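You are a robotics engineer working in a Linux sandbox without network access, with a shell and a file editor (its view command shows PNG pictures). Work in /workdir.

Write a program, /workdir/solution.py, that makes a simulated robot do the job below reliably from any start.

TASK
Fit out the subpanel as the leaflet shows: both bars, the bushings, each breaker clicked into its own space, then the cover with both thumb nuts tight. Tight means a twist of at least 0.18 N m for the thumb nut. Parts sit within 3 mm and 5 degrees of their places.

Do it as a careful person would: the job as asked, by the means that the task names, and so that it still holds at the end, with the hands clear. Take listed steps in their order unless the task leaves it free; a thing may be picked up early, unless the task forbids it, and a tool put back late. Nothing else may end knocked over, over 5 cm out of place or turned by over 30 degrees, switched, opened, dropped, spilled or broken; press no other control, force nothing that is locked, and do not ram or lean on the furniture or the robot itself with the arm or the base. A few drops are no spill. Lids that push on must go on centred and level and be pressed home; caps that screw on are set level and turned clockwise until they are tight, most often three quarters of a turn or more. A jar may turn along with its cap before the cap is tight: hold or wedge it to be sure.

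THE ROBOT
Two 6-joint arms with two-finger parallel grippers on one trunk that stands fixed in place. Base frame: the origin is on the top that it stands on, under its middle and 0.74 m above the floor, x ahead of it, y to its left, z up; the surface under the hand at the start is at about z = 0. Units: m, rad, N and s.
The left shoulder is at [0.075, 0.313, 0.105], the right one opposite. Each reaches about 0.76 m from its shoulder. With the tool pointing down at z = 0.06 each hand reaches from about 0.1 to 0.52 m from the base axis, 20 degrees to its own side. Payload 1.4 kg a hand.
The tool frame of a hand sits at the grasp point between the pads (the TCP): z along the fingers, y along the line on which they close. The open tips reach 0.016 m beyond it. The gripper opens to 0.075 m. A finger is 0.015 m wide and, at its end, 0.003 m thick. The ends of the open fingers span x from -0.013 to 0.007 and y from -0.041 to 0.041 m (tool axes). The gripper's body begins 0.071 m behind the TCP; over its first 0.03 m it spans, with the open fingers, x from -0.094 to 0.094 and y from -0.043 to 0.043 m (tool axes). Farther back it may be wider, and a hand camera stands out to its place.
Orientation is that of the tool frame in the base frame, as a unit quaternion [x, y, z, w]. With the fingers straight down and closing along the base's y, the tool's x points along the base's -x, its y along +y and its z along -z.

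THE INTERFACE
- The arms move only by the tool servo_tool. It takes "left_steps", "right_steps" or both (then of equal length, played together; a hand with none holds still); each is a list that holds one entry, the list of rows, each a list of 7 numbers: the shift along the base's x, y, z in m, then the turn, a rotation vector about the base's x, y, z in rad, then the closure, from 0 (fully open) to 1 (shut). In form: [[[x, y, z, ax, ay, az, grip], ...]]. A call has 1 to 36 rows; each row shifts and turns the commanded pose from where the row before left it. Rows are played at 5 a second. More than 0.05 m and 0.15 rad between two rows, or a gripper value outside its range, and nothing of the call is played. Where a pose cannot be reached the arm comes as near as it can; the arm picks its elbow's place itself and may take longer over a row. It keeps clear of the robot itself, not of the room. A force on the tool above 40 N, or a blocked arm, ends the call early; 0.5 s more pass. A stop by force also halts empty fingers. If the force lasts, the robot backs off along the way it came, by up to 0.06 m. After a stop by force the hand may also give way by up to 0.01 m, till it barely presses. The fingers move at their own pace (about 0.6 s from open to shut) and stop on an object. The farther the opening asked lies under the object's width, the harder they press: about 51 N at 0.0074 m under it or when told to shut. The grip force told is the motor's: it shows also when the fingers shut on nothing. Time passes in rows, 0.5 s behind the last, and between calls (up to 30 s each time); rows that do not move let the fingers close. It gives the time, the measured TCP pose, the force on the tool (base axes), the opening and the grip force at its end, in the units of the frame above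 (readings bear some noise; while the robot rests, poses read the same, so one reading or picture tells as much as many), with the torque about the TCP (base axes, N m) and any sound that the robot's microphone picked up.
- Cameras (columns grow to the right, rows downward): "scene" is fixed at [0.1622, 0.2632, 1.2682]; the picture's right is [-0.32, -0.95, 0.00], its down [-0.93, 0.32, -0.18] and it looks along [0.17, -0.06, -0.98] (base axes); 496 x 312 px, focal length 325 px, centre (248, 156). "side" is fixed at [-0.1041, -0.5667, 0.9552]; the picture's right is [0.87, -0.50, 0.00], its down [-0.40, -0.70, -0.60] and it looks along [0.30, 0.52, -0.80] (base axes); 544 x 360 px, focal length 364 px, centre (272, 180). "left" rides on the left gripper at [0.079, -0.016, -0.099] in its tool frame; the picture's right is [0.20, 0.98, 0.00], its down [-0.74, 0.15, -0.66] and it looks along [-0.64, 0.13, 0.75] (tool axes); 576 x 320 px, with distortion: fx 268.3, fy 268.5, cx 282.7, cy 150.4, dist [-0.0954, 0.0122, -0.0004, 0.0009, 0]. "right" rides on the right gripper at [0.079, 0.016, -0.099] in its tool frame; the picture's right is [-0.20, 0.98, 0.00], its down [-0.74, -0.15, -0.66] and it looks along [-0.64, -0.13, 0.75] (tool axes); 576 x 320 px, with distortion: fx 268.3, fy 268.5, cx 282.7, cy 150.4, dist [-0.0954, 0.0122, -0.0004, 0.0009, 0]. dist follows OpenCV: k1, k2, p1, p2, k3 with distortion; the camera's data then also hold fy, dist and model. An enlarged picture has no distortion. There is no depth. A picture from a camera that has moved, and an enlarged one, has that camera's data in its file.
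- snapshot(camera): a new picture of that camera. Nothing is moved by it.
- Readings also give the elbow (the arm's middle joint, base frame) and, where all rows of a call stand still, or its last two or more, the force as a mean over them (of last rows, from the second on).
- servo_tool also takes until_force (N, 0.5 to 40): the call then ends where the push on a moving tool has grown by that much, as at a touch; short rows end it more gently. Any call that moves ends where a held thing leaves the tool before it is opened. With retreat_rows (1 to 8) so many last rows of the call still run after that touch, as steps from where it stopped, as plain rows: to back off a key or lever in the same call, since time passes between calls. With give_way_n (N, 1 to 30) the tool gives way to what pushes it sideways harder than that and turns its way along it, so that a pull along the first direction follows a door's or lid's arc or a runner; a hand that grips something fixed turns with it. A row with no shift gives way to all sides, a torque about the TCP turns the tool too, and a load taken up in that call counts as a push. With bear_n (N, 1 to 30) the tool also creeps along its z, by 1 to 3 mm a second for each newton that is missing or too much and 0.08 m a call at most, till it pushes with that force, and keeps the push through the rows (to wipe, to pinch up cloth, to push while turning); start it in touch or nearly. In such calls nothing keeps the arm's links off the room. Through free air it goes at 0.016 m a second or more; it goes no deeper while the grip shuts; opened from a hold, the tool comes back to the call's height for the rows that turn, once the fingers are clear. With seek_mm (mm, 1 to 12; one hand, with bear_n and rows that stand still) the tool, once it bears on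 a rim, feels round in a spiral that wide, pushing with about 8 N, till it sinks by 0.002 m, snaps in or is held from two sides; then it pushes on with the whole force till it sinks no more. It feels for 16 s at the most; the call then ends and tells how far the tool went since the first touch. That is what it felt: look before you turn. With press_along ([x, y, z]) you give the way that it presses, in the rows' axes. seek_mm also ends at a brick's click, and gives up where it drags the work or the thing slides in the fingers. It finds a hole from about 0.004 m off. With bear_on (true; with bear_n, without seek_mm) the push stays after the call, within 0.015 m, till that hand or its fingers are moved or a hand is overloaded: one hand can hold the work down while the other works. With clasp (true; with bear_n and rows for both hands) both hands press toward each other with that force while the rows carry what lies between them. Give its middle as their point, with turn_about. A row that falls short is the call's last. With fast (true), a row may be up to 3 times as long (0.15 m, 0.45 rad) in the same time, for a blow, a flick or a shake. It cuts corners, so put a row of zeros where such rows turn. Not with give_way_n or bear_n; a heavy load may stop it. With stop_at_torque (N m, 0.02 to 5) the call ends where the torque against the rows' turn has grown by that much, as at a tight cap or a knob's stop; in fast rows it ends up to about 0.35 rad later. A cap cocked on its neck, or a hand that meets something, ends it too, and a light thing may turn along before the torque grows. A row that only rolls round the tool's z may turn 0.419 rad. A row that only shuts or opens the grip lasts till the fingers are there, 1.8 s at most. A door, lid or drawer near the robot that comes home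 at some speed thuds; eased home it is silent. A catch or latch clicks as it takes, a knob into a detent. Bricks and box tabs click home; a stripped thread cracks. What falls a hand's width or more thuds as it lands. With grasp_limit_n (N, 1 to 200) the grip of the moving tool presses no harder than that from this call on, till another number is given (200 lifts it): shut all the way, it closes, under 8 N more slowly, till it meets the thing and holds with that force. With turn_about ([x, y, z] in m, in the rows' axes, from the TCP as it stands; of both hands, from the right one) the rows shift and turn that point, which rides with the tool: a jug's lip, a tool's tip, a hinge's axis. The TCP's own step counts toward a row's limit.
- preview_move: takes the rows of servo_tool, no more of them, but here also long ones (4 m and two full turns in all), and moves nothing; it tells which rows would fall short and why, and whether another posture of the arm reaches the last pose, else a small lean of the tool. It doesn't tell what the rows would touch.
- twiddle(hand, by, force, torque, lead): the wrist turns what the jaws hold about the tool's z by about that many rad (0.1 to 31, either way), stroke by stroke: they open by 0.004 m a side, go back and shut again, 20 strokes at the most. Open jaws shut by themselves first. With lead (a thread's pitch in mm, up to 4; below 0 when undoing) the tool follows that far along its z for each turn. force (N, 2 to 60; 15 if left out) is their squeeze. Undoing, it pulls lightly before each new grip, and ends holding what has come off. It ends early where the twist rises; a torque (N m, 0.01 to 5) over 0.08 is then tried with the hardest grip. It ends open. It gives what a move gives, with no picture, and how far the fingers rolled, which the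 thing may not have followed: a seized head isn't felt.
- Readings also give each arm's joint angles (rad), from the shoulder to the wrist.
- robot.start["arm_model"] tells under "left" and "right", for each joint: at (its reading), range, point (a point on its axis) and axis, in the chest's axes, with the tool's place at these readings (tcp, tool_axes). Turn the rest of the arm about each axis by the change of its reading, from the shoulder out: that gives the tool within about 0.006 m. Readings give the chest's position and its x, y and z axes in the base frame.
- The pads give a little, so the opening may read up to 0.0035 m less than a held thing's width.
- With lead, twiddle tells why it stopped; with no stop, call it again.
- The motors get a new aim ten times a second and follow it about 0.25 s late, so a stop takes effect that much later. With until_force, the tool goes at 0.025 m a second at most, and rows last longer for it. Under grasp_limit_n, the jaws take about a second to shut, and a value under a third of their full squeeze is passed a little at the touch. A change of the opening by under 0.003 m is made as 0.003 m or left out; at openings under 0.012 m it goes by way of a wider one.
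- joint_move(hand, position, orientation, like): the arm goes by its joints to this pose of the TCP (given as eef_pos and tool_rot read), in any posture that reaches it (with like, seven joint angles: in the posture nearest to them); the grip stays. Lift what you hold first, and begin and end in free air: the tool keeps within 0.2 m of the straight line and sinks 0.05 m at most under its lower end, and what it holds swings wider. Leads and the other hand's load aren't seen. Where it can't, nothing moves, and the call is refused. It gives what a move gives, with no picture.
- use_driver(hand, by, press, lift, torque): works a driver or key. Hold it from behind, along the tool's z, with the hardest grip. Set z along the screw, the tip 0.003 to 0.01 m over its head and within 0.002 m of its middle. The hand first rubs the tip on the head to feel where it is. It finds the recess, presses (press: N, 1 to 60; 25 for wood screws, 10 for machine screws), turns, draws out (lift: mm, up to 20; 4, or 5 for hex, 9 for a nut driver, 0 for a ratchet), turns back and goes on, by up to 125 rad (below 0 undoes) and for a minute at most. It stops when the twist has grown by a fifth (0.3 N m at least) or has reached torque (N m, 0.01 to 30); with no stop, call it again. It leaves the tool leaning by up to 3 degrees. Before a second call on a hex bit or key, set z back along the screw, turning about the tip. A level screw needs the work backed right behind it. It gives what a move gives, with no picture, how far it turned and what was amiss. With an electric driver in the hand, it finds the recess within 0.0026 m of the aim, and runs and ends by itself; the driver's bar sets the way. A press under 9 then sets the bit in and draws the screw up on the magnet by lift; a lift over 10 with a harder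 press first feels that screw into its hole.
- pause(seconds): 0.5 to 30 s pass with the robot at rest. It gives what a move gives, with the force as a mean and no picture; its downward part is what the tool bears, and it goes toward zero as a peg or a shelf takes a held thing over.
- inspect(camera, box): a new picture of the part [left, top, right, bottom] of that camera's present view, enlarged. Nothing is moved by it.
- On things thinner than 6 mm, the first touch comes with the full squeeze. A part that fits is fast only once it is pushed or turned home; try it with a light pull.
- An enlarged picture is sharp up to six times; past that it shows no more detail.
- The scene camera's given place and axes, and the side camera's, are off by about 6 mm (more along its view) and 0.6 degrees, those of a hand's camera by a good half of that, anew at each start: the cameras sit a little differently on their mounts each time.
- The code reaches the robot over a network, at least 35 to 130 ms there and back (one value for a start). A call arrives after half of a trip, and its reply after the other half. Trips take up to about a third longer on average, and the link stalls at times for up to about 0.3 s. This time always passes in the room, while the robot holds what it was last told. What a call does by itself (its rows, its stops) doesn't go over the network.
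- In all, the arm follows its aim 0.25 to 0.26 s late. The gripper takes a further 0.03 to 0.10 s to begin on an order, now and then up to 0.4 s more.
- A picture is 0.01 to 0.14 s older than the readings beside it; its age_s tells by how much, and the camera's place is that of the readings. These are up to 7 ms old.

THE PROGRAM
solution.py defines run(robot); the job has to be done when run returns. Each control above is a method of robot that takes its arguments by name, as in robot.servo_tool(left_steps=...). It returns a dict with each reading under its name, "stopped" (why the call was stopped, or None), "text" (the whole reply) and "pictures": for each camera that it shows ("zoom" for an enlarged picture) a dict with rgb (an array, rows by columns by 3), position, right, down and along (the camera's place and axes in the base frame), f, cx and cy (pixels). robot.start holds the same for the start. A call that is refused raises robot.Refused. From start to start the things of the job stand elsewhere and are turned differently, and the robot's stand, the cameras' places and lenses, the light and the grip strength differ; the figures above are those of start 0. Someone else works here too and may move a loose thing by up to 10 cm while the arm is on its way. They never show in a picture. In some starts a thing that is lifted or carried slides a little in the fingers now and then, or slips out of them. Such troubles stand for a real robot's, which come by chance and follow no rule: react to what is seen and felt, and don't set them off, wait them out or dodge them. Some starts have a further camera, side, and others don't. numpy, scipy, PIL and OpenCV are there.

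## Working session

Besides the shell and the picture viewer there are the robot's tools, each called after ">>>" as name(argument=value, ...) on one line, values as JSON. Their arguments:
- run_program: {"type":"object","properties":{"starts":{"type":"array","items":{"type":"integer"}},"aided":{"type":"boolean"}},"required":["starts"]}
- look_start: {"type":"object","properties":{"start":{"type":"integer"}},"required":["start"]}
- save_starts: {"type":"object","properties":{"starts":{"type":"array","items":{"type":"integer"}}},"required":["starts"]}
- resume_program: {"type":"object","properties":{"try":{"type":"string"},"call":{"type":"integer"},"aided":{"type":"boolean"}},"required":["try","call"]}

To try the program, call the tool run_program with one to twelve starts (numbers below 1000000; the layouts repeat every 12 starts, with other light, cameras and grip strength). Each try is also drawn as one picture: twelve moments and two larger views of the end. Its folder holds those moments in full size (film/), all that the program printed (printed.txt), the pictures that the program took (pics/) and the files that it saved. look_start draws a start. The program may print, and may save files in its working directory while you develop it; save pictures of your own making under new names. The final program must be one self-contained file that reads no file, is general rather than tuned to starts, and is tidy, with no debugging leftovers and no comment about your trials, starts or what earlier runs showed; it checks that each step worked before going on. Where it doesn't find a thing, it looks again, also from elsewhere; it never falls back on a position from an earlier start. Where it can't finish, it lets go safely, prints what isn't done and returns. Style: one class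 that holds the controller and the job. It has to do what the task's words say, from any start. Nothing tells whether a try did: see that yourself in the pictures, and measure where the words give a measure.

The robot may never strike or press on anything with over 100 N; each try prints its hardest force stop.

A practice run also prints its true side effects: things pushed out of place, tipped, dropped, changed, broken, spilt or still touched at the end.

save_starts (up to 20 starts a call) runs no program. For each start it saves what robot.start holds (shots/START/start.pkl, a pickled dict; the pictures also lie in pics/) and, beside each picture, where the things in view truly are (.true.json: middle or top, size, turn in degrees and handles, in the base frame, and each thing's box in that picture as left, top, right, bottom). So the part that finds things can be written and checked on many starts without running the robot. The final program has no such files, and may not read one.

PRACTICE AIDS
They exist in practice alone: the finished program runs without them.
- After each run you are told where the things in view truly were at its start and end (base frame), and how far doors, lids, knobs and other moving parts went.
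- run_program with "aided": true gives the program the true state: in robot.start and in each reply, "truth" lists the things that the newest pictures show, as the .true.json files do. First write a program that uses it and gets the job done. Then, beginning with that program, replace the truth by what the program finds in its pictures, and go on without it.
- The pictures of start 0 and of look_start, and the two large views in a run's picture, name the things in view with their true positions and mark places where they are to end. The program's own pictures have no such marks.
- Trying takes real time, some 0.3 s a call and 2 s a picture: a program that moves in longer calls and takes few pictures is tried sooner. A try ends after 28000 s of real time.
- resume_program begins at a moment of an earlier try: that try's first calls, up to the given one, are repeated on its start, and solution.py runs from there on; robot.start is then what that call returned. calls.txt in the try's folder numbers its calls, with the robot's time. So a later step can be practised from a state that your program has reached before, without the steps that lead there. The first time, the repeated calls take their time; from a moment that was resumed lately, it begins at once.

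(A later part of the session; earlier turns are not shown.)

```bash
cd /workdir; ls; ls src dev runs; wc -l src/* dev/*.py; cat src/a_base.py src/b_shapes.py
```

```text
dev
mont.py
pics
runs
shots
solution.py
src
start0
v
dev:
__pycache__
cal1.py
cal2.py
core.py
dl.py
kin0.py
lib0.py
mbox.py
mbox2.py
mbox3.py
mfing.py
mk.py
mparts.py
ortho.py
t_col.py
t_find.py
vis0.py
x_collect.py

runs:
002_start2
003_start2
004_start14
004_start2
005_start14
006_start0
006_start11
006_start5
006_start9
007_start9
008_start9
009_start0
009_start10
009_start13
009_start15
009_start18
009_start20
009_start23
009_start26
009_start31
009_start4
009_start5
009_start9

src:
__pycache__
a_base.py
b_shapes.py
c_view.py
d_find.py
e_body.py
      0 src/__pycache__
    132 src/a_base.py
    191 src/b_shapes.py
    164 src/c_view.py
    201 src/d_find.py
     76 src/e_body.py
     29 dev/cal1.py
     22 dev/cal2.py
    764 dev/core.py
     17 dev/dl.py
     20 dev/kin0.py
     42 dev/lib0.py
     28 dev/mbox.py
     14 dev/mbox2.py
     19 dev/mbox3.py
     25 dev/mfing.py
      6 dev/mk.py
     37 dev/mparts.py
      7 dev/ortho.py
     38 dev/t_col.py
     28 dev/t_find.py
    154 dev/vis0.py
     30 dev/x_collect.py
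   2044 total
"""Fit out a subpanel with two arms: bars, bushings, breakers, cover and thumb nuts."""
from types import SimpleNamespace as NS

import cv2
import numpy as np
from scipy.spatial.transform import Rotation

cv2.setNumThreads(1)
inv, norm, rad = np.linalg.inv, np.linalg.norm, np.radians
MM = 0.001
HANDS = ("left", "right")
UP = np.array([0.0, 0.0, 1.0])


# ---------------------------------------------------------------- rigid motions

def rot(vector):
    return cv2.Rodrigues(np.asarray(vector, float))[0]


def rotvec(T):
    return Rotation.from_matrix(T[..., :3, :3]).as_rotvec()


def pose(p=(0, 0, 0), R=None):
    T = np.eye(4)
    T[:3, 3] = p
    if R is not None:
        T[:3, :3] = R
    return T


def turn(axis, angle):
    """Rotation about x, y or z (0, 1, 2) as 4 x 4; the angle may be an array."""
    angle = np.asarray(angle, float)
    T = np.zeros(angle.shape + (4, 4))
    i, j = (axis + 1) % 3, (axis + 2) % 3
    T[..., axis, axis] = T[..., 3, 3] = 1
    T[..., i, i] = T[..., j, j] = np.cos(angle)
    T[..., j, i] = np.sin(angle)
    T[..., i, j] = -T[..., j, i]
    return T


def rx(degrees):
    return turn(0, rad(degrees))


def ry(degrees):
    return turn(1, rad(degrees))


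def rz(degrees):
    return turn(2, rad(degrees))


def mm(x=0, y=0, z=0):
    return pose(np.array([x, y, z]) * MM)


def twist(x):
    return pose(x[:3], rot(x[3:6]))


def untwist(T):
    return np.r_[T[:3, 3], rotvec(T)]


def apply(T, points):
    return points @ np.swapaxes(T[..., :3, :3], -1, -2) + (T[:3, 3] if T.ndim == 2 else T[..., None, :3, 3])


def shifted(T, shift):
    T = T.copy()
    T[..., :3, 3] += shift
    return T


def distance(A, B):
    """Shift (m) and turn (degrees) between two poses."""
    return norm(A[:3, 3] - B[:3, 3]), np.degrees(norm(rotvec(inv(A) @ B)))


# ---------------------------------------------------------------- the arm

SHOULDER_OUT, SHOULDER_UP = 0.02, 0.105
UPPER_ARM, FOREARM, FOREARM_BEND, WRIST_LINK = 0.264, 0.25224, 0.2402, 0.074
WRIST_TO_TCP = np.array([0.044, 0.0, 0.1663])
JOINT_LOW = np.array([-2.58, -1.536, 0.035, -1.536, -1.536, -2.059])
JOINT_HIGH = np.array([2.58, 2.059, 3.054, 1.536, 1.536, 2.059])
DOWN = ry(180)


def links(base, q):
    """Frames of the six links for joint angles q (..., 6); the last one is the tool."""
    q = np.asarray(q, float)
    steps = ((2, q[..., 0], (base[0], base[1], 0)),
             (1, q[..., 1], (SHOULDER_OUT, 0, SHOULDER_UP)),
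             (1, q[..., 2] - FOREARM_BEND, (0, 0, UPPER_ARM)),
             (1, q[..., 3] + FOREARM_BEND, (0, 0, FOREARM)),
             (0, q[..., 4], (0, 0, WRIST_LINK)),
             (2, q[..., 5], (0, 0, 0)))
    frames, T = [], np.eye(4)
    for axis, angle, offset in steps:
        T = T @ pose(offset) @ turn(axis, angle)
        frames.append(T)
    return frames + [T @ pose(WRIST_TO_TCP)]


def forward(base, q):
    return links(base, q)[-1]


def inverse(base, T):
    """Joint angles for tool poses T, and how far (rad) they stay from the limits."""
    R = T[..., :3, :3]
    wrist = T[..., :3, 3] - R @ WRIST_TO_TCP
    x, y = wrist[..., 0] - base[0], wrist[..., 1] - base[1]
    q1 = np.arctan2(y, x)
    c, s = np.cos(q1), np.sin(q1)
    across = c[..., None] * R[..., 1, :] - s[..., None] * R[..., 0, :]
    pitch = np.arctan2(c * R[..., 0, 2] + s * R[..., 1, 2], R[..., 2, 2]) % (2 * np.pi)
    out = np.hypot(x, y) - SHOULDER_OUT - WRIST_LINK * np.sin(pitch)
    up = wrist[..., 2] - SHOULDER_UP - WRIST_LINK * np.cos(pitch)
    cosine = (out ** 2 + up ** 2 - UPPER_ARM ** 2 - FOREARM ** 2) / (2 * UPPER_ARM * FOREARM)
    elbow = np.arccos(np.clip(cosine, -1, 1))
    q2 = np.arctan2(out, up) - np.arctan2(FOREARM * np.sin(elbow), UPPER_ARM + FOREARM * np.cos(elbow))
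    q3 = elbow + FOREARM_BEND
    q = np.stack([q1, q2, q3, pitch - q2 - q3, -np.arcsin(np.clip(across[..., 2], -1, 1)),
                  np.arctan2(across[..., 0], across[..., 1])], -1)
    margin = np.minimum(q - JOINT_LOW, JOINT_HIGH - q).min(-1)
    return q, np.minimum(margin, (0.97 - cosine) * 2)


# ---------------------------------------------------------------- shapes (sizes in mm)

def prism(outline, low, high, axis=2):
    """Corners (m) of a convex outline drawn out along an axis."""
    outline = np.array(outline, float)
    ends = [np.c_[outline, np.full(len(outline), h)] for h in (low, high)]
    return np.roll(np.vstack(ends), axis + 1, 1) * MM


def block(x0, x1, y0, y1, z0, z1):
    return prism([(x0, y0), (x1, y0), (x1, y1), (x0, y1)], z0, z1)


def ring(x, y, radius, corners=12):
    a = np.arange(corners) * 2 * np.pi / corners
    return np.c_[x + radius * np.cos(a), y + radius * np.sin(a)]


def faces(solid):
    """Outward normals of a prism's sides, then of its two ends."""
    k = len(solid) // 2
    sides = np.cross(np.roll(solid[:k], -1, 0) - solid[:k], solid[k:] - solid[:k])
    sides *= np.sign(((solid[:k] - solid.mean(0)) * sides).sum(1))[:, None]
    along = solid[k] - solid[0]
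    normals = np.vstack([sides, along, -along])
    return normals / norm(normals, axis=1)[:, None]


def planes(solid):
    k, normals = len(solid) // 2, faces(solid)
    return np.c_[normals, -(normals * solid[list(range(k)) + [k, 0]]).sum(1)]


def inside(hulls, points):
    return np.any([(points @ p[:, :3].T + p[:, 3]).max(1) < 0 for p in hulls], 0)


def shape(solids, marks=(), step=2.0, patch=4.0, mirror=False):
    """Points on the edges and faces of coloured prisms. Of a mark, only the far end shows.

    The upright faces of a mirror-like thing take on the table's colour, so they count for less.
    """
    hulls = [planes(s) for s, _ in solids]
    edges, spots = [], []
    for index, (solid, colour) in enumerate(list(solids) + list(marks)):
        k, N, flat = len(solid) // 2, faces(solid), index >= len(solids)
        for i in range(k):
            j = (i + 1) % k
            lines = [(k + i, k + j, N[k] if flat else N[i], N[k])]
            if not flat:
                lines += [(i, j, N[i], N[k + 1]), (i, k + i, N[i], N[(i - 1) % k])]
            for a, b, n1, n2 in lines:
                along = solid[b] - solid[a]
                count = max(1, round(norm(along) / (step * MM)))
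                edges += [np.r_[solid[a] + along * t, along / norm(along), n1, n2, flat]
                          for t in (np.arange(count) + 0.5) / count]
        if colour and not flat:
            hull = planes(solid)
            for plane, corner in zip(hull, solid[list(range(k)) + [k, 0]]):
                on = solid[np.abs(solid @ plane[:3] + plane[3]) < 1e-6]
                u = (on[1] - on[0]) / norm(on[1] - on[0])
                axes = np.array([u, np.cross(plane[:3], u)])
                low, high = ((on - corner) @ axes.T).min(0), ((on - corner) @ axes.T).max(0)
                counts = np.maximum(1, np.round((high - low) / (patch * MM))).astype(int)
                grid = np.stack(np.meshgrid(*[(np.arange(n) + 0.5) / n for n in counts]), -1).reshape(-1, 2)
                points = corner + (low + grid * (high - low)) @ axes
                points = points[inside([hull], points - 1e-5 * plane[:3]) & ~inside(hulls, points + 1e-4 * plane[:3])]
                tint = np.full(len(points), COLOURS.index(colour))
                for mark, other in marks:
                    if other and faces(mark)[-2] @ plane[:3] > 0.9:
                        tint[inside([planes(mark)], points - 1e-4 * plane[:3])] = COLOURS.index(other)
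                area = np.prod((high - low) / counts) * (0.1 if mirror and abs(plane[2]) < 0.5 else 1)
                spots += [np.r_[p, plane[:3], area, t] for p, t in zip(points, tint)]
    E, S = np.array(edges), np.array(spots)
    P, N1, N2, flat = E[:, :3], E[:, 6:9], E[:, 9:12], E[:, 12] > 0
    one, two, both = (inside(hulls, P + 1e-4 * d) for d in (N1 - N2, N2 - N1, N1 + N2))
    E = E[flat | ~(one | two | both) | ((one ^ two) & both)]
    corners = np.vstack([s for s, _ in solids])
    if mirror:
        E = E[(E[:, 2] > 14 * MM) | (np.arange(len(E)) % 3 == 0)]
    return NS(solids=[s for s, _ in solids], hulls=hulls, corners=corners,
              centre=(corners.min(0) + corners.max(0)) / 2,
              edge=E[:, :3], along=E[:, 3:6], side1=E[:, 6:9], side2=E[:, 9:12],
              rounded=((E[:, 6:9] * E[:, 9:12]).sum(1) > 0.8) & (E[:, 12] == 0),
              spot=S[:, :3], facing=S[:, 3:6], area=S[:, 6], tint=S[:, 7].astype(int))


COLOURS = ["wood", "dark", "grey", "white", "red", "orange", "yellow", "blue", "brass", "brown", "any"]
PITCH, RAIL_X, RAIL_TOP, RIM = 25.4, 26.0, 11.2, 61.2
BAR_X, BAR_Y, BAR_SEAT = -51.0, 58.0, 25.2
WALL_X, NOTCHES = -93.5, (70.0, 0.0, -70.0)
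POST_X, POST_Y, POST_TOP = -35.0, 126.0, 75.1


def box_shape():
    steel = [block(-95, 95, -145, 145, 0, 3), block(92, 95, -145, 145, 3, RIM), block(-95, -92, -145, 145, 3, 39.3)]
    cuts = [-145, -82, -58, -12, 12, 58, 82, 145]
    steel += [block(-95, -92, cuts[i], cuts[i + 1], 39.3, RIM) for i in (0, 2, 4, 6)]
    dark, small = [block(RAIL_X - 44, RAIL_X + 44, -109, 109, 3, RAIL_TOP)], []
    for s in (-1, 1):
        steel.append(block(-92, 92, s * 142, s * 145, 3, RIM))
        lip = [(RAIL_TOP, 37.5), (17.1, 37.5), (21.2, 40.5), (21.2, 44), (RAIL_TOP, 44)]
        dark.append(prism([(z, RAIL_X + s * x) for z, x in lip], -109, 109, 1))
        small.append(block(BAR_X - 7.8, BAR_X + 7.8, s * BAR_Y - 45.8, s * BAR_Y + 45.8, 3, BAR_SEAT))
        small += [prism(ring(BAR_X, s * BAR_Y + y, 2.8), BAR_SEAT, 35.2) for y in (-32, 32)]
        small += [prism(ring(POST_X, s * POST_Y, 6.5, 16), 3, 60.3), prism(ring(POST_X, s * POST_Y, 3), 60.3, POST_TOP)]
    for y in (np.arange(8) - 3.5) * PITCH:
        small += [block(40, 56, y - 0.9, y + 0.9, RAIL_TOP, 22.2), block(-4, 8, y - 0.9, y + 0.9, RAIL_TOP, 21.1)]
    return shape([(s, "any") for s in steel] + [(s, "dark") for s in dark] + [(s, None) for s in small],
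                 step=3.0, patch=12.0)


def breaker_shape(colour, poles):
    half = poles * PITCH / 2 - 0.4
    solids = [(block(-37, 37, -half, half, 13, 46), "dark"), (block(-20, 20, 0.1 - half, half - 0.1, 46, 60), colour)]
    middles = (np.arange(poles) - (poles - 1) / 2) * PITCH
    for y in middles:
        solids.append((block(2.7, 10.7, y - 6, y + 6, 60, 69), "dark"))
    for s in (-1, 1):
        foot = [(3.1 + middles[-1], 0), (half - 2, 0), (half, 3), (half, 13), (1.5 + middles[-1], 13), (1.5 + middles[-1], 4)]
        solids.append((prism([(s * y, z) for y, z in foot], -37, 37, 0), "dark"))
    if poles > 1:
        solids.append((block(-37, 37, -11, 11, 0, 13), "dark"))
    return shape(solids, [(prism(ring(-28.5, y, 3.5, 6), 46, 48), None) for y in middles])


def bushing_shape():
    solids = [(block(-11.5, 11.5, -2, 2, 6.5, 26), "red")]
    solids += [(prism([(s * 3.7, 0), (s * 8, 0), (s * 8, 26), (s * 2, 26), (s * 2, 4)], -16, 16, 0), "red") for s in (-1, 1)]
    return shape(solids, [(prism(ring(14, 0, 6.1, 16), 0, s * 8, 1), "dark") for s in (-1, 1)], step=1.5, patch=3.0)


def bar_shape(colour):
    screws = [(prism(ring(x, 0, 2.9, 8), 15, 17.6), None) for x in range(-20, 21, 10)]
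    holes = [(prism(ring(x, 0, 3.6), 0, 15), "dark") for x in (-32, 32)]
    return shape([(block(-45, 45, -7, 7, 0, 15), colour)] + screws, holes, step=1.5, patch=3.5, mirror=colour == "grey")


def nut_shape():
    return shape([(prism(ring(0, 0, 12.5, 32), 0, 15), "grey")], [(prism(ring(0, 0, 3.2, 16), 0, 15), "dark")],
                 patch=2.5, mirror=True)


def cover_shape():
    sheet = [block(-97, 4.5, -147, 147, 0, 2), block(47.6, 97, -147, 147, 0, 2),
             block(4.5, 47.6, 103.7, 147, 0, 2), block(4.5, 47.6, -147, -103.7, 0, 2), block(-14, -6, -30, 30, 2, 22)]
    marks = [(prism(ring(POST_X, s * POST_Y, 4), 0, 2), None) for s in (-1, 1)]
    marks += [(block(-78.6, -44.7, -55, 55, 0, 2), "white"), (block(-63.7, -44.7, -55, 55, 0, 2), "red")]
    return shape([(s, "grey") for s in sheet], marks, step=3.0, patch=9.0)


def leaflet_shape():
    return shape([(prism([(1, -96), (264, 42), (263, 44), (0, -94)], -210, 210, 1), "any")], step=8.0, patch=22.0)


def carton_shape():
    return shape([(block(-45, 45, -65, 65, 0, 70), "brown")], step=4.0, patch=12.0)


def resting(s, turned):
    """The pose of a shape that lies on the table, turned so, with its middle over the origin."""
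    corners = apply(turned, s.corners)
    return shifted(turned, -np.r_[apply(turned, s.centre)[:2], corners[:, 2].min()])


def kind(name, s, key, size, rests=(), usual=(0,), symmetry=360, cap=None):
    """A sort of thing: its shape, main colour and rough size (mm), and the ways it can lie."""
    def yaws(rest, step):
        if name in ("box", "leaflet"):
            return range(-42, 43, step)
        return range(0, symmetry if rest == 0 else 360 if cap or name == "bushing" else 180, step)
    rests = [resting(s, turned) for turned in (np.eye(4), *rests)]
    if name == "cover":
        rests = [shifted(rests[0], 10 * MM * UP)]
    return NS(name=name, family=name.split()[-1], shape=s, key=key, size=size * MM, symmetry=symmetry, cap=cap,
              rests=rests, usual=usual, yaws=yaws)


KINDS = {k.name: k for k in [
    kind("box", box_shape(), "dark", 200),
    kind("cover", cover_shape(), "grey", 200),
    kind("leaflet", leaflet_shape(), "white", 260),
    kind("carton", carton_shape(), "brown", 100, symmetry=180),
    *[kind(colour + " breaker", breaker_shape(colour, poles), "dark", 50, (rx(90), rx(-90), ry(90), ry(-90)), (1, 2), cap=colour)
      for colour, poles in (("orange", 2), ("yellow", 1), ("blue", 1), ("white", 1))],
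    kind("bushing", bushing_shape(), "red", 22, (rx(90), rx(180), ry(90)), symmetry=180),
    kind("ground bar", bar_shape("brass"), "brass", 30, (rx(90), rx(-90), rx(180)), symmetry=180),
    kind("neutral bar", bar_shape("grey"), "grey", 30, (rx(90), rx(-90), rx(180)), symmetry=180),
    kind("nut", nut_shape(), "grey", 22, (rx(90),), symmetry=1)]}wc: src/__pycache__: Is a directory
```

```bash
cd /workdir; cat src/c_view.py src/e_body.py
```

```text
# ---------------------------------------------------------------- pictures

def view(picture, place=None):
    """An undistorted picture with its camera; place overrides where the camera is said to be."""
    if place is None:
        axes = np.c_[picture["right"], picture["down"], picture["along"]]
        place = pose(picture["position"], Rotation.from_matrix(axes).as_matrix())
    rgb = np.asarray(picture["rgb"])
    return NS(rgb=rgb, T=place, f=picture["f"], c=np.array([picture["cx"], picture["cy"]]) - 0.5,
              grey=cv2.GaussianBlur(np.sqrt(rgb.astype(np.float32) + 10) * 20, (0, 0), 0.8),
              blind=np.zeros(rgb.shape[:2], np.uint8), strokes={}, odds=None)


def pixels(v, points):
    X = apply(inv(v.T), points)
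    return v.c + v.f * X[..., :2] / np.maximum(X[..., 2:], 1e-3)


def on_level(v, uv, height):
    """Where the rays of pixels meet a level plane."""
    rays = np.concatenate([(uv - v.c) / v.f, np.ones(uv.shape[:-1] + (1,))], -1) @ v.T[:3, :3].T
    return v.T[:3, 3] + rays * (height - v.T[2, 3]) / np.minimum(rays[..., 2:], -1e-3)


def paint(image, v, points, value=1):
    """Fill the outline that a convex body has in a picture."""
    points = points[apply(inv(v.T), points)[:, 2] > 0.01]
    if len(points) > 2:
        corners = np.round(pixels(v, points).clip(-5000, 5000)).astype(np.int32)
        cv2.fillConvexPoly(image, cv2.convexHull(corners), value)


def hidden(hulls, eye, points):
    rays = points - eye
    end = 1 - 0.6 * MM / norm(rays, axis=1)
    out = np.zeros(len(points), bool)
    for hull in hulls:
        rate = rays @ hull[:, :3].T
        with np.errstate(divide="ignore", invalid="ignore"):
            t = -(hull[:, :3] @ eye + hull[:, 3] + 5e-5) / rate
        enter, leave = np.where(rate < 0, t, 0).max(1), np.where(rate > 0, t, 9).min(1)
        out |= (enter < leave) & (enter < end) & (leave > 0)
    return out


def in_sight(v, s, T, points, facing, others=()):
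    """Indices of a shape's points that face the camera and that nothing covers."""
    world = apply(T, points)
    uv = pixels(v, world)
    i = np.flatnonzero(facing & (uv > 3).all(1) & (uv < np.array(v.blind.shape[::-1]) - 4).all(1))
    i = i[v.blind[uv[i, 1].astype(int), uv[i, 0].astype(int)] == 0]
    for other, place in [(s, T), *others]:
        back = inv(place)
        i = i[~hidden(other.hulls, apply(back, v.T[:3, 3]), apply(back, world[i]))]
    return i


def seen_edges(v, s, T, others=()):
    rays = apply(inv(T), v.T[:3, 3]) - s.edge
    one, two = (rays * s.side1).sum(1) > 0, (rays * s.side2).sum(1) > 0
    return in_sight(v, s, T, s.edge, np.where(s.rounded, one ^ two, one | two), others)


def edge_normals(v, s, T, i):
    uv = pixels(v, apply(T, s.edge[i]))
    t = pixels(v, apply(T, s.edge[i] + 1e-4 * s.along[i])) - uv
    t /= norm(t, axis=1)[:, None] + 1e-12
    return uv, np.c_[-t[:, 1], t[:, 0]]


def steps_across(v, uv, n, reach):
    """Offsets and strengths of the changes in colour on short lines across edges."""
    k = np.arange(-reach - 1, reach + 1.01, 0.5)
    profile = 0
    for aside in (-1.5, 0, 1.5):
        grid = ((uv + aside * np.c_[n[:, 1], -n[:, 0]])[:, None] + k[:, None] * n[:, None]).astype(np.float32)
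        profile = profile + cv2.remap(v.grey, grid[..., 0], grid[..., 1], cv2.INTER_LINEAR,
                                      borderMode=cv2.BORDER_REPLICATE) / 3
    change = norm(profile[:, 2:] - profile[:, :-2], axis=2)
    before, here, after = change[:, :-2], change[:, 1:-1], change[:, 2:]
    peak = (here >= before) & (here > after)
    offset = k[2:-2] + 0.25 * (before - after) / np.minimum(before - 2 * here + after, -1e-6)
    return np.where(peak, offset, 99), np.where(peak, here, 0)


def about(centre, x):
    """A shift and a turn about a point."""
    R = rot(x[3:])
    return pose(centre + x[:3] - R @ centre, R)


def fit(v, s, T, spread, reaches=(8, 5, 3, 2), others=(), prior=None):
    """Pull a shape's edges onto the picture's. spread: how far (mm, degrees) it may be from the prior."""
    prior = T if prior is None else prior
    weight = np.diag(1 / (np.array(spread) * np.repeat([MM, rad(1)], 3)) ** 2)
    for reach in reaches:
        i = seen_edges(v, s, T, others)
        if len(i) < 12:
            return NS(T=T, match=0.0, count=0, info=np.zeros((6, 6)))
        uv, n = edge_normals(v, s, T, i)
        offset, strength = steps_across(v, uv, n, reach)
        trust, rows = strength ** 2 / (strength ** 2 + 49), np.arange(len(i))
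        for again in range(4):
            world, centre = apply(T, s.edge[i]), apply(T, s.centre)
            now = ((pixels(v, world) - uv) * n).sum(1)
            scale = max(reach / (1.5 + again), 0.7)
            j = (trust * np.sqrt(strength + 5) / (1 + ((offset - now[:, None]) / scale) ** 2)).argmax(1)
            miss = offset[rows, j] - now
            w = trust[rows, j] / (1 + (miss / scale) ** 2) ** 2 / 4
            X = apply(inv(v.T), world)
            pull = (np.c_[n, -(n * X[:, :2]).sum(1) / X[:, 2]] * v.f / X[:, 2:]) @ v.T[:3, :3].T
            J = np.c_[pull, np.cross(world - centre, pull)]
            info = J.T @ (J * w[:, None])
            away = np.r_[centre - apply(prior, s.centre), rotvec(T @ inv(prior))]
            T = about(centre, np.linalg.solve(info + weight, J.T @ (w * miss) - weight @ away)) @ T
    return NS(T=T, match=float((trust[rows, j] * (np.abs(miss) < 1.2)).mean()), count=len(i), info=info)


def strokes(v, blur):
    """For eight directions, how clearly the picture has an edge across them."""
    if blur not in v.strokes:
        gx, gy = cv2.Sobel(v.grey, cv2.CV_32F, 1, 0) / 8, cv2.Sobel(v.grey, cv2.CV_32F, 0, 1) / 8
        xx, xy, yy = (gx * gx).sum(2), (gx * gy).sum(2), (gy * gy).sum(2)
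        maps = []
        for a in np.arange(8) * np.pi / 8:
            share = (np.cos(a) ** 2 * xx + np.sin(2 * a) * xy + np.sin(a) ** 2 * yy) / (xx + yy + 40)
            maps.append(cv2.GaussianBlur((share * share * share * (v.blind == 0)).astype(np.float32), (0, 0), blur))
        v.strokes[blur] = np.array(maps)
    return v.strokes[blur]


def lookup(maps, layer, uv):
    at = np.rint(uv).astype(int)
    return maps[layer, at[..., 1].clip(0, maps.shape[1] - 1), at[..., 0].clip(0, maps.shape[2] - 1)]


def edge_scores(v, s, T, shifts, others=(), blur=1.5):
    """How well a shape's edges lie on the picture's, for each of some shifts."""
    i = seen_edges(v, s, T, others)
    if len(i) < 12:
        return np.zeros(len(shifts))
    i = i[::max(1, len(i) // 200)]
    _, n = edge_normals(v, s, T, i)
    layer = np.round(np.arctan2(n[:, 1], n[:, 0]) * 8 / np.pi).astype(int) % 8
    return lookup(strokes(v, blur), layer, pixels(v, apply(T, s.edge[i]) + shifts[:, None])).mean(1)


def grid(reach, step, axes=((1, 0, 0), (0, 1, 0))):
    """Shifts (m) on a square grid in a plane; reach and step in mm."""
    k = np.arange(-int(reach / step), int(reach / step) + 1) * step * MM
    return np.stack(np.meshgrid(k, k), -1).reshape(-1, 2) @ np.array(axes, float)


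def align(v, s, T, shifts, turns=((0, 0, 0),), others=(), blur=1.5):
    """The best of some shifts and turns (rotation vectors in degrees) of a pose."""
    best = (-1, T)
    for vector in turns:
        turned = about(apply(T, s.centre), np.r_[0, 0, 0, rad(vector)]) @ T
        scores = edge_scores(v, s, turned, shifts, others, blur)
        if scores.max() > best[0]:
            best = (scores.max(), shifted(turned, shifts[scores.argmax()]))
    return best[1]


# ---------------------------------------------------------------- the robot's body

def tube(a, b, radius):
    """Points whose hull is a capsule."""
    ball = np.array([(x, y, z) for x in (-1, 0, 1) for y in (-1, 0, 1) for z in (-1, 0, 1) if x or y or z], float)
    ball *= radius / norm(ball, axis=1)[:, None]
    return np.vstack([a + ball, b + ball])


# One finger, level by level: z, x from, x to, thickness (mm).
FINGER = [(16, -7, 5, 3), (8, -13, 7, 5), (0, -20, 7, 8), (-22, -42, 8, 15), (-37, -62, 9, 23), (-50, -94, 10, 30),
          (-64, -94, 10, 30)]
PALM = [block(-94, 10, -48, 48, -88, -62), block(-94, -10, -34, 34, -140, -88)]


def finger(side, gap, first=0, last=None):
    """Corners (m, tool frame) of some levels of a finger."""
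    return np.array([(x, side * (gap / MM / 2 + y), z) for z, x0, x1, thick in FINGER[first:last]
                     for x in (x0, x1) for y in (0, thick)]) * MM


def lens_side(hand):
    return 1 if hand == "right" else -1


def hand_bodies(hand, gap):
    camera = np.array([0.084, 0.016 * lens_side(hand), -0.107])
    return ([finger(s, gap, i, i + 2) for s in (-1, 1) for i in range(len(FINGER) - 1)] + PALM
            + [tube(camera, camera, 0.024), tube(camera, np.array([-0.01, 0, -0.12]), 0.012)])


def arm_bodies(base, q, hand, gap):
    """Convex bodies of an arm, as points in the base frame."""
    frames = links(base, q)
    at = [T[:3, 3] for T in frames]
    crook = apply(frames[2], np.array([-0.055, 0, 0.045]))
    foot = block(-38, 38, -102, 102, 0, 8) + at[0]
    return ([foot, tube(at[0], at[0] + 0.1 * UP, 0.045), tube(at[1], at[2], 0.045), tube(at[2], crook, 0.052),
             tube(crook, at[3], 0.045), tube(at[3], at[4], 0.052), tube(at[4], apply(frames[5], 0.05 * UP), 0.045)]
            + [apply(frames[6], body) for body in hand_bodies(hand, gap)])


TRUNK = [tube(np.array([-0.02, 0, 0]), np.array([-0.02, 0, 0.03]), 0.064),
         tube(np.array([-0.02, 0, 0]), np.array([-0.2, 0, 0.6]), 0.04)]


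def along_edges(solid, spacing):
    """Points on the edges of a prism."""
    k = len(solid) // 2
    pairs = [(a + i, a + (i + 1) % k) for a in (0, k) for i in range(k)] + [(i, k + i) for i in range(k)]
    points = np.vstack([np.linspace(solid[a], solid[b], int(norm(solid[a] - solid[b]) / spacing) + 2) for a, b in pairs])
    return np.unique(points.round(5), axis=0)


def hand_points(hand, gap):
    """Points (tool frame) on the hand, with the room (m) that each needs beside the room it takes up."""
    rails = [finger(side, gap).reshape(-1, 4, 3)[:, k] for side in (-1, 1) for k in range(4)]
    fingers = np.vstack([np.linspace(a, b, int(norm(a - b) / 0.011) + 1, endpoint=False)
                         for rail in rails for a, b in zip(rail, rail[1:])])
    camera = np.array([0.084, 0.016 * lens_side(hand), -0.107])
    balls = [(camera, 0.022), (camera * [0.6, 0.6, 1], 0.012), (np.array([-0.044, 0, -0.125]), 0.034)]
    points = np.vstack([fingers, along_edges(PALM[0], 0.016)] + [tube(c, c, r)[:26:2] for c, r in balls])
    return points, 0.001 + 0.04 * norm(points - [0, 0, 0.012], axis=1)


def from_segment(points, a, b):
    t = (((points - a) * (b - a)).sum(-1) / ((b - a) ** 2).sum(-1)).clip(0, 1)
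    return norm(points - a - t[..., None] * (b - a), axis=-1)


def own_room(base, q, points):
    """How far (m) points (..., n, 3) stay from the arm's own foot, shoulder and upper arm."""
    foot, shoulder, elbow = (T[..., None, :3, 3] for T in links(base, q)[:3])
    return np.minimum(from_segment(points, foot, foot + 0.085 * UP) - 0.045, from_segment(points, shoulder, elbow) - 0.04).min(-1)
```

```bash
cd /workdir; cat src/d_find.py; cat dev/mk.py; cat dev/x_collect.py
```

```text
# ---------------------------------------------------------------- finding things on the table

# Logarithms of brightness, red / green and blue / green against the wood: mean, then spread.
TONES = [("wood", (0.0, 0.0, 0.0), (0.05, 0.015, 0.033)), ("wood", (-0.15, 0.02, -0.04), (0.13, 0.022, 0.045)),
         ("dark", (-0.70, -0.02, 0.08), (0.20, 0.04, 0.07)), ("grey", (-0.06, -0.05, 0.10), (0.17, 0.025, 0.04)),
         ("white", (0.17, -0.04, 0.08), (0.10, 0.03, 0.05)), ("red", (-0.70, 0.70, 0.0), (0.25, 0.20, 0.10)),
         ("orange", (-0.25, 0.32, -0.50), (0.20, 0.08, 0.16)), ("yellow", (0.0, 0.03, -0.72), (0.22, 0.06, 0.20)),
         ("blue", (-0.35, -0.32, 0.46), (0.22, 0.12, 0.14)), ("brass", (-0.32, 0.15, -0.50), (0.22, 0.05, 0.15)),
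         ("brown", (-0.22, 0.11, -0.21), (0.20, 0.035, 0.06))]
ALIKE = [("grey", "white"), ("yellow", "brass")]


def bare_wood(v, tone):
    """The tone that the bare table has across a picture."""
    small = tone[2::4, 2::4]
    uv = np.stack(np.meshgrid(np.arange(small.shape[1]), np.arange(small.shape[0])), -1) * 4.0 + 2
    place = on_level(v, uv, 0.0)
    table = (v.blind[2::4, 2::4] == 0) & (np.abs(place[..., 0] - 0.3) < 0.36) & (np.abs(place[..., 1]) < 0.95)
    if table.sum() < 100:
        table[:] = True
    warmth = small[..., 1] - small[..., 2]
    light = table & (small[..., 0] > np.percentile(small[table][:, 0], 80) - 0.4)
    near = light & (warmth >= np.percentile(warmth[light], 50))
    wood = np.zeros_like(small) + np.median(small[near], 0)
    span = float(np.sqrt(table.sum()))
    for blur, width in ((span / 4, 2.0), (span / 7, 1.5), (span / 12, 1.2), (span / 20, 1.0)):
        off = (small - wood) / width
        near = (v.blind[2::4, 2::4] == 0) & (np.abs(off) < [0.15, 0.04, 0.08]).all(-1) & (off[..., 2] - off[..., 1] < 0.06 / width)
        near = near.astype(np.float32) * np.where(table, 1, 0.3).astype(np.float32)
        wood += (cv2.GaussianBlur((small - wood) * near[..., None], (0, 0), blur)
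                 / (cv2.GaussianBlur(near, (0, 0), blur)[..., None] + 0.05))
    return cv2.resize(wood, tone.shape[1::-1])


def read_colours(v):
    """For each colour and pixel, how strongly the pixel speaks for it (1) or against it (-1)."""
    logs = np.log(cv2.GaussianBlur(v.rgb.astype(np.float32), (0, 0), 0.8) + 4)
    tone = np.dstack([logs[..., 1], logs[..., 0] - logs[..., 1], logs[..., 2] - logs[..., 1]])
    tone -= bare_wood(v, tone)
    like = np.zeros((len(COLOURS),) + tone.shape[:2], np.float32)
    for colour, mean, spread in TONES:
        far = sum(((tone[..., k] - mean[k]) / spread[k]) ** 2 for k in range(3))
        like[COLOURS.index(colour)] += (1 + far / 8) ** -5.5 / np.prod(spread) ** 0.5
    like /= like.sum(0) + 1e-9
    for pair in ALIKE:
        both = [COLOURS.index(c) for c in pair]
        like[both] = like[both].sum(0)
    like[COLOURS.index("any")] = 1 - like[0]
    v.odds = (like - like[0]) * (v.blind == 0)
    v.odds[0] = -v.odds[COLOURS.index("any")]
    change = (cv2.Sobel(v.grey, cv2.CV_32F, 1, 0) ** 2 + cv2.Sobel(v.grey, cv2.CV_32F, 0, 1) ** 2).sum(2) / 64
    v.sharp = change / (change + 100)


def blot(v, bodies, grow=0):
    """Take convex bodies out of a picture."""
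    mask = np.zeros_like(v.blind)
    for body in bodies:
        paint(mask, v, body)
    mask = cv2.dilate(mask, np.ones((2 * grow + 1,) * 2, np.uint8))
    v.blind |= mask
    for maps in [v.odds] * (v.odds is not None) + list(v.strokes.values()):
        maps[:, mask > 0] = 0


def solids_of(thing):
    return [apply(thing.T, solid) for solid in thing.kind.shape.solids]


def facing_spots(v, s, T, most=150):
    """Places, colours and shares of the points on a shape's near faces."""
    rays = apply(inv(T), v.T[:3, 3]) - s.spot
    area = s.area * (rays * s.facing).sum(1) / norm(rays, axis=1)
    i = np.flatnonzero(area > 0.05 * s.area)
    i = i[np.argsort((i * 0.618034) % 1)[:most]]
    return apply(T, s.spot[i]), s.tint[i], area[i] / area[i].sum()


def around(v, k, T):
    """Points on the table just outside a thing's outline."""
    outline = cv2.convexHull(pixels(v, apply(T, k.shape.corners)).astype(np.float32))[:, 0]
    outline = np.vstack([outline, outline[:1]])
    length = np.r_[0, np.cumsum(norm(np.diff(outline, axis=0), axis=1))]
    at = np.linspace(0, length[-1], 40, endpoint=False)
    points = on_level(v, np.c_[np.interp(at, length, outline[:, 0]), np.interp(at, length, outline[:, 1])], 0.0)
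    along = np.roll(points, -1, 0) - np.roll(points, 1, 0)
    out = np.cross(along, UP) / (norm(along, axis=1)[:, None] + 1e-9)
    return points + out * np.sign(((points - points.mean(0)) * out).sum()) * (3 * MM + 0.06 * k.size)


def colour_scores(v, k, T, shifts):
    points, tint, share = facing_spots(v, k.shape, T)
    return (lookup(v.odds, tint, pixels(v, points + shifts[:, None])) @ share
            + 0.4 * lookup(v.odds, 0, pixels(v, around(v, k, T) + shifts[:, None])).mean(1))


def judge(v, k, T):
    """How well a thing explains the picture, by colour and edges, and how much of it shows."""
    s, eye = k.shape, apply(inv(T), v.T[:3, 3])
    area = s.area * ((eye - s.spot) * s.facing).sum(1) / norm(eye - s.spot, axis=1)
    front = np.flatnonzero(area > 0)
    front = front[~hidden(s.hulls, eye, s.spot[front])]
    i = in_sight(v, s, T, s.spot, area > 0)
    found = NS(kind=k, T=T, shown=area[i].sum() / max(area[front].sum(), 1e-9), colour=0.0, cap=0.0, edges=0.0, score=0.0)
    if len(i) >= 8:
        odds = lookup(v.odds, s.tint[i], pixels(v, apply(T, s.spot[i])))
        cap = s.tint[i] == COLOURS.index(k.cap or ("dark" if k.name in ("nut", "neutral bar") else k.key))
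        found.colour = float(odds @ area[i] / area[i].sum())
        found.cap = float(odds[cap].mean()) if cap.any() else 0.0
        found.edges = fit(v, s, T, (0.2,) * 6, (2,)).match
        bare = lookup(v.odds, 0, pixels(v, around(v, k, T))).mean()
        found.score = 0.5 * found.colour + 0.2 * found.cap + 0.2 * bare + 1.5 * found.edges + 0.2 * min(found.shown, 0.7)
    return found


def level_spread(k):
    """How far a thing on the table may be from a first guess; the cover can lie aslant on its stand."""
    return {"cover": (8, 8, 6, 2.5, 2.5, 8), "leaflet": (8, 8, 3, 0.5, 1, 4)}.get(k.name, (6, 6, 0.5, 0.3, 0.3, 8))


def polish(v, k, T, reach, swing):
    """The best fit within some mm and degrees of a pose on the table."""
    s, shifts = k.shape, grid(reach, reach / 4)
    blur = max(1.5, round(reach / 10 * MM * v.f / norm(v.T[:3, 3] - T[:3, 3])))
    trials = [about(apply(T, s.centre), np.r_[0, 0, 0, 0, 0, rad(a)]) @ T for a in np.linspace(-swing, swing, 5)]
    scores = np.array([0.5 * colour_scores(v, k, t, shifts) + edge_scores(v, s, t, shifts, blur=blur) * blur / 1.5 for t in trials])
    a, b = np.unravel_index(scores.argmax(), scores.shape)
    return judge(v, k, fit(v, s, shifted(trials[a], shifts[b]), level_spread(k), (2 * blur + 2, blur + 2, 2)).T)


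def search_at(v, k, seed, rests):
    """The best ways for a thing to lie where its main colour shows at a pixel."""
    s, tries = k.shape, []
    reach = max(0.4 * k.size, norm(s.centre - s.corners, axis=1).max() - k.size / 2) / MM
    shifts, step = grid(reach, reach / (5 if reach < 25 else 8)), 10 if k.size < 0.1 else 6
    for r in rests:
        for yaw in k.yaws(r, step):
            T = rz(yaw) @ k.rests[r]
            T = shifted(T, on_level(v, seed, 0.0) * [1, 1, 0])
            points, tint, share = facing_spots(v, s, T)
            share = share * ((tint == COLOURS.index(k.key)) + 1e-6)
            middle = share @ points / share.sum()
            T = shifted(T, on_level(v, seed, middle[2]) - middle)
            scores = colour_scores(v, k, T, shifts)
            if k.key == "grey":
                scores += 2 * edge_scores(v, s, T, shifts)
            tries.append((scores.max(), shifted(T, shifts[scores.argmax()])))
    tries.sort(key=lambda t: -t[0])
    picked = []
    for score, T in tries:
        if score > max(0.2, 0.75 * tries[0][0]) and len(picked) < 5 and all(distance(T, o)[1] > 2.2 * step for o in picked):
            picked.append(T)
    return [polish(v, k, T, max(reach / 5, 3), step * 0.7) for T in picked]


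def seeds(v, k):
    """Pixels within the arms' reach where a thing's main colour and edges are densest, the best first."""
    size = k.size * v.f / norm(v.T[:3, 3] - on_level(v, np.array(v.blind.shape[::-1]) / 2, 0.0))
    shrink = max(1, int(size / 8))
    colour, sharp = (cv2.GaussianBlur(cv2.resize(m, None, fx=1 / shrink, fy=1 / shrink, interpolation=cv2.INTER_AREA),
                                      (0, 0), size / shrink / 3.5)
                     for m in (v.odds[COLOURS.index(k.key)].clip(0, 1), v.sharp * (v.blind == 0)))
    pale = k.key in ("grey", "white")
    dense = (colour + 0.1) * sharp if pale else colour
    rows, columns = np.nonzero((dense >= cv2.dilate(dense, np.ones((5, 5), np.uint8))) & (dense > (0.015 if pale else 0.15)))
    uv = ((np.c_[columns, rows] + 0.5) * shrink - 0.5)[np.argsort(-dense[rows, columns])]
    x, y, _ = on_level(v, uv, 0.0).T
    return uv[(x > -0.13) & (np.hypot(x - 0.06, np.abs(y) - 0.3) < 0.7 + k.size)], size


PLAUSIBLE, CERTAIN = 1.35, 1.85


def plausible(found):
    return found.score > PLAUSIBLE and found.shown > 0.35 and (found.kind.cap is None or found.cap > 0)


def find(v, kinds, most, every_rest=False):
    """Up to so many things of these kinds, which share their main colour. Each is taken out of the picture."""
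    things, doubtful, tried = [], [], []
    while len(things) < most:
        points, size = seeds(v, kinds[0])
        fresh = [p for p in points if all(norm(p - old) > size / 4 for old in tried)]
        if fresh and len(tried) < 2 * most + 8:
            tried.append(fresh[0])
            (x, y), r = fresh[0].astype(int), int(size) + 1
            for k in kinds:
                window = v.odds[COLOURS.index(k.cap or "any"), max(0, y - r):y + r, max(0, x - r):x + r]
                if (window > 0.5).sum() > 0.02 * size ** 2:
                    doubtful += search_at(v, k, fresh[0], range(len(k.rests)) if every_rest else k.usual)
            if not any(f.score > CERTAIN and plausible(f) for f in doubtful):
                continue
        doubtful = sorted(filter(plausible, doubtful), key=lambda f: -f.score)
        if not doubtful:
            break
        things.append(doubtful.pop(0))
        blot(v, solids_of(things[-1]), 12 if kinds[0].name == "leaflet" else 2)
        doubtful = [judge(v, f.kind, f.T) for f in doubtful]
    return things
import sys,glob
def core(): return ''.join(open(f).read() for f in sorted(glob.glob('/workdir/src/[a-z]_*.py')))
if __name__=='__main__':
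    src=core(); open('/workdir/dev/core.py','w').write(src)
    if len(sys.argv)>1:
        open('/workdir/solution.py','w').write(src+('' if sys.argv[1]=='final' else '\n\nimport sys; sys.path.insert(0,"/workdir/dev")\n'+''.join(open(f'/workdir/dev/{a}.py').read() for a in sys.argv[1:])))
import pickle
def run(robot):
    S=robot.start; B={'left':(0.06,0.3),'right':(0.06,-0.3)}; last=S; log=[]
    def rd(h): return pose(last[h+'_eef_pos'],Rotation.from_quat(last[h+'_tool_rot']).as_matrix())
    def go(goals):
        nonlocal last
        n=int(max(np.abs(goals[h]-inverse(B[h],rd(h))[0]).max() for h in goals)/0.09)+3; rows={}
        for h,q in goals.items():
            q0=inverse(B[h],rd(h))[0]; Ts=[rd(h)]+[forward(B[h],q0+(q-q0)*t) for t in np.linspace(0,1,n+1)[1:]]
            rows[h+'_steps']=[[*map(float,b[:3,3]-a[:3,3]),*map(float,rotvec(b@inv(a))),0.] for a,b in zip(Ts,Ts[1:])]
        for k in range(0,n,36):
            last=robot.servo_tool(**{h:[r[k:k+36]] for h,r in rows.items()})
            if last['stopped'] or 'reach' in last['text']: print(last['stopped'],last['text'][:200])
    def pic(cam,box,tag):
        r=robot.inspect(camera=cam,box=[float(b) for b in box]); p=r['pictures']['zoom']
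        log.append(dict(cam=cam,tag=tag,box=box,pic=p,last={k:v for k,v in last.items() if k not in('pictures','text','arm_model')},truth=r.get('truth'),t=r.get('time_s')))
    def mosaic(tag):
        H,W=S['pictures']['scene']['rgb'].shape[:2]
        for j in range(3):
            for i in range(3): pic('scene',[i*W/3,j*H/3,(i+1)*W/3,(j+1)*H/3],tag)
    up=lambda a:np.array([a,-0.3,1.5,1.3,0,0])
    go({h:up(inverse(B[h],rd(h))[0][0]) for h in HANDS})
    mosaic('up')
    for a in(-0.9,0,0.9):
        go({h:up(a) for h in HANDS})
        for h in HANDS: pic(h,[0,0,576,320],'over')
    go({'left':up(2.4),'right':up(-2.4)}); mosaic('park')
    if 'side' in S['pictures']:
        H,W=S['pictures']['side']['rgb'].shape[:2]; pic('side',[0,0,W,H],'side')
    pickle.dump(log,open('log.pkl','wb')); print([l['t'] for l in log][:4], forward(B['left'],up(0))[:3,3], 'side' in S['pictures'])
```

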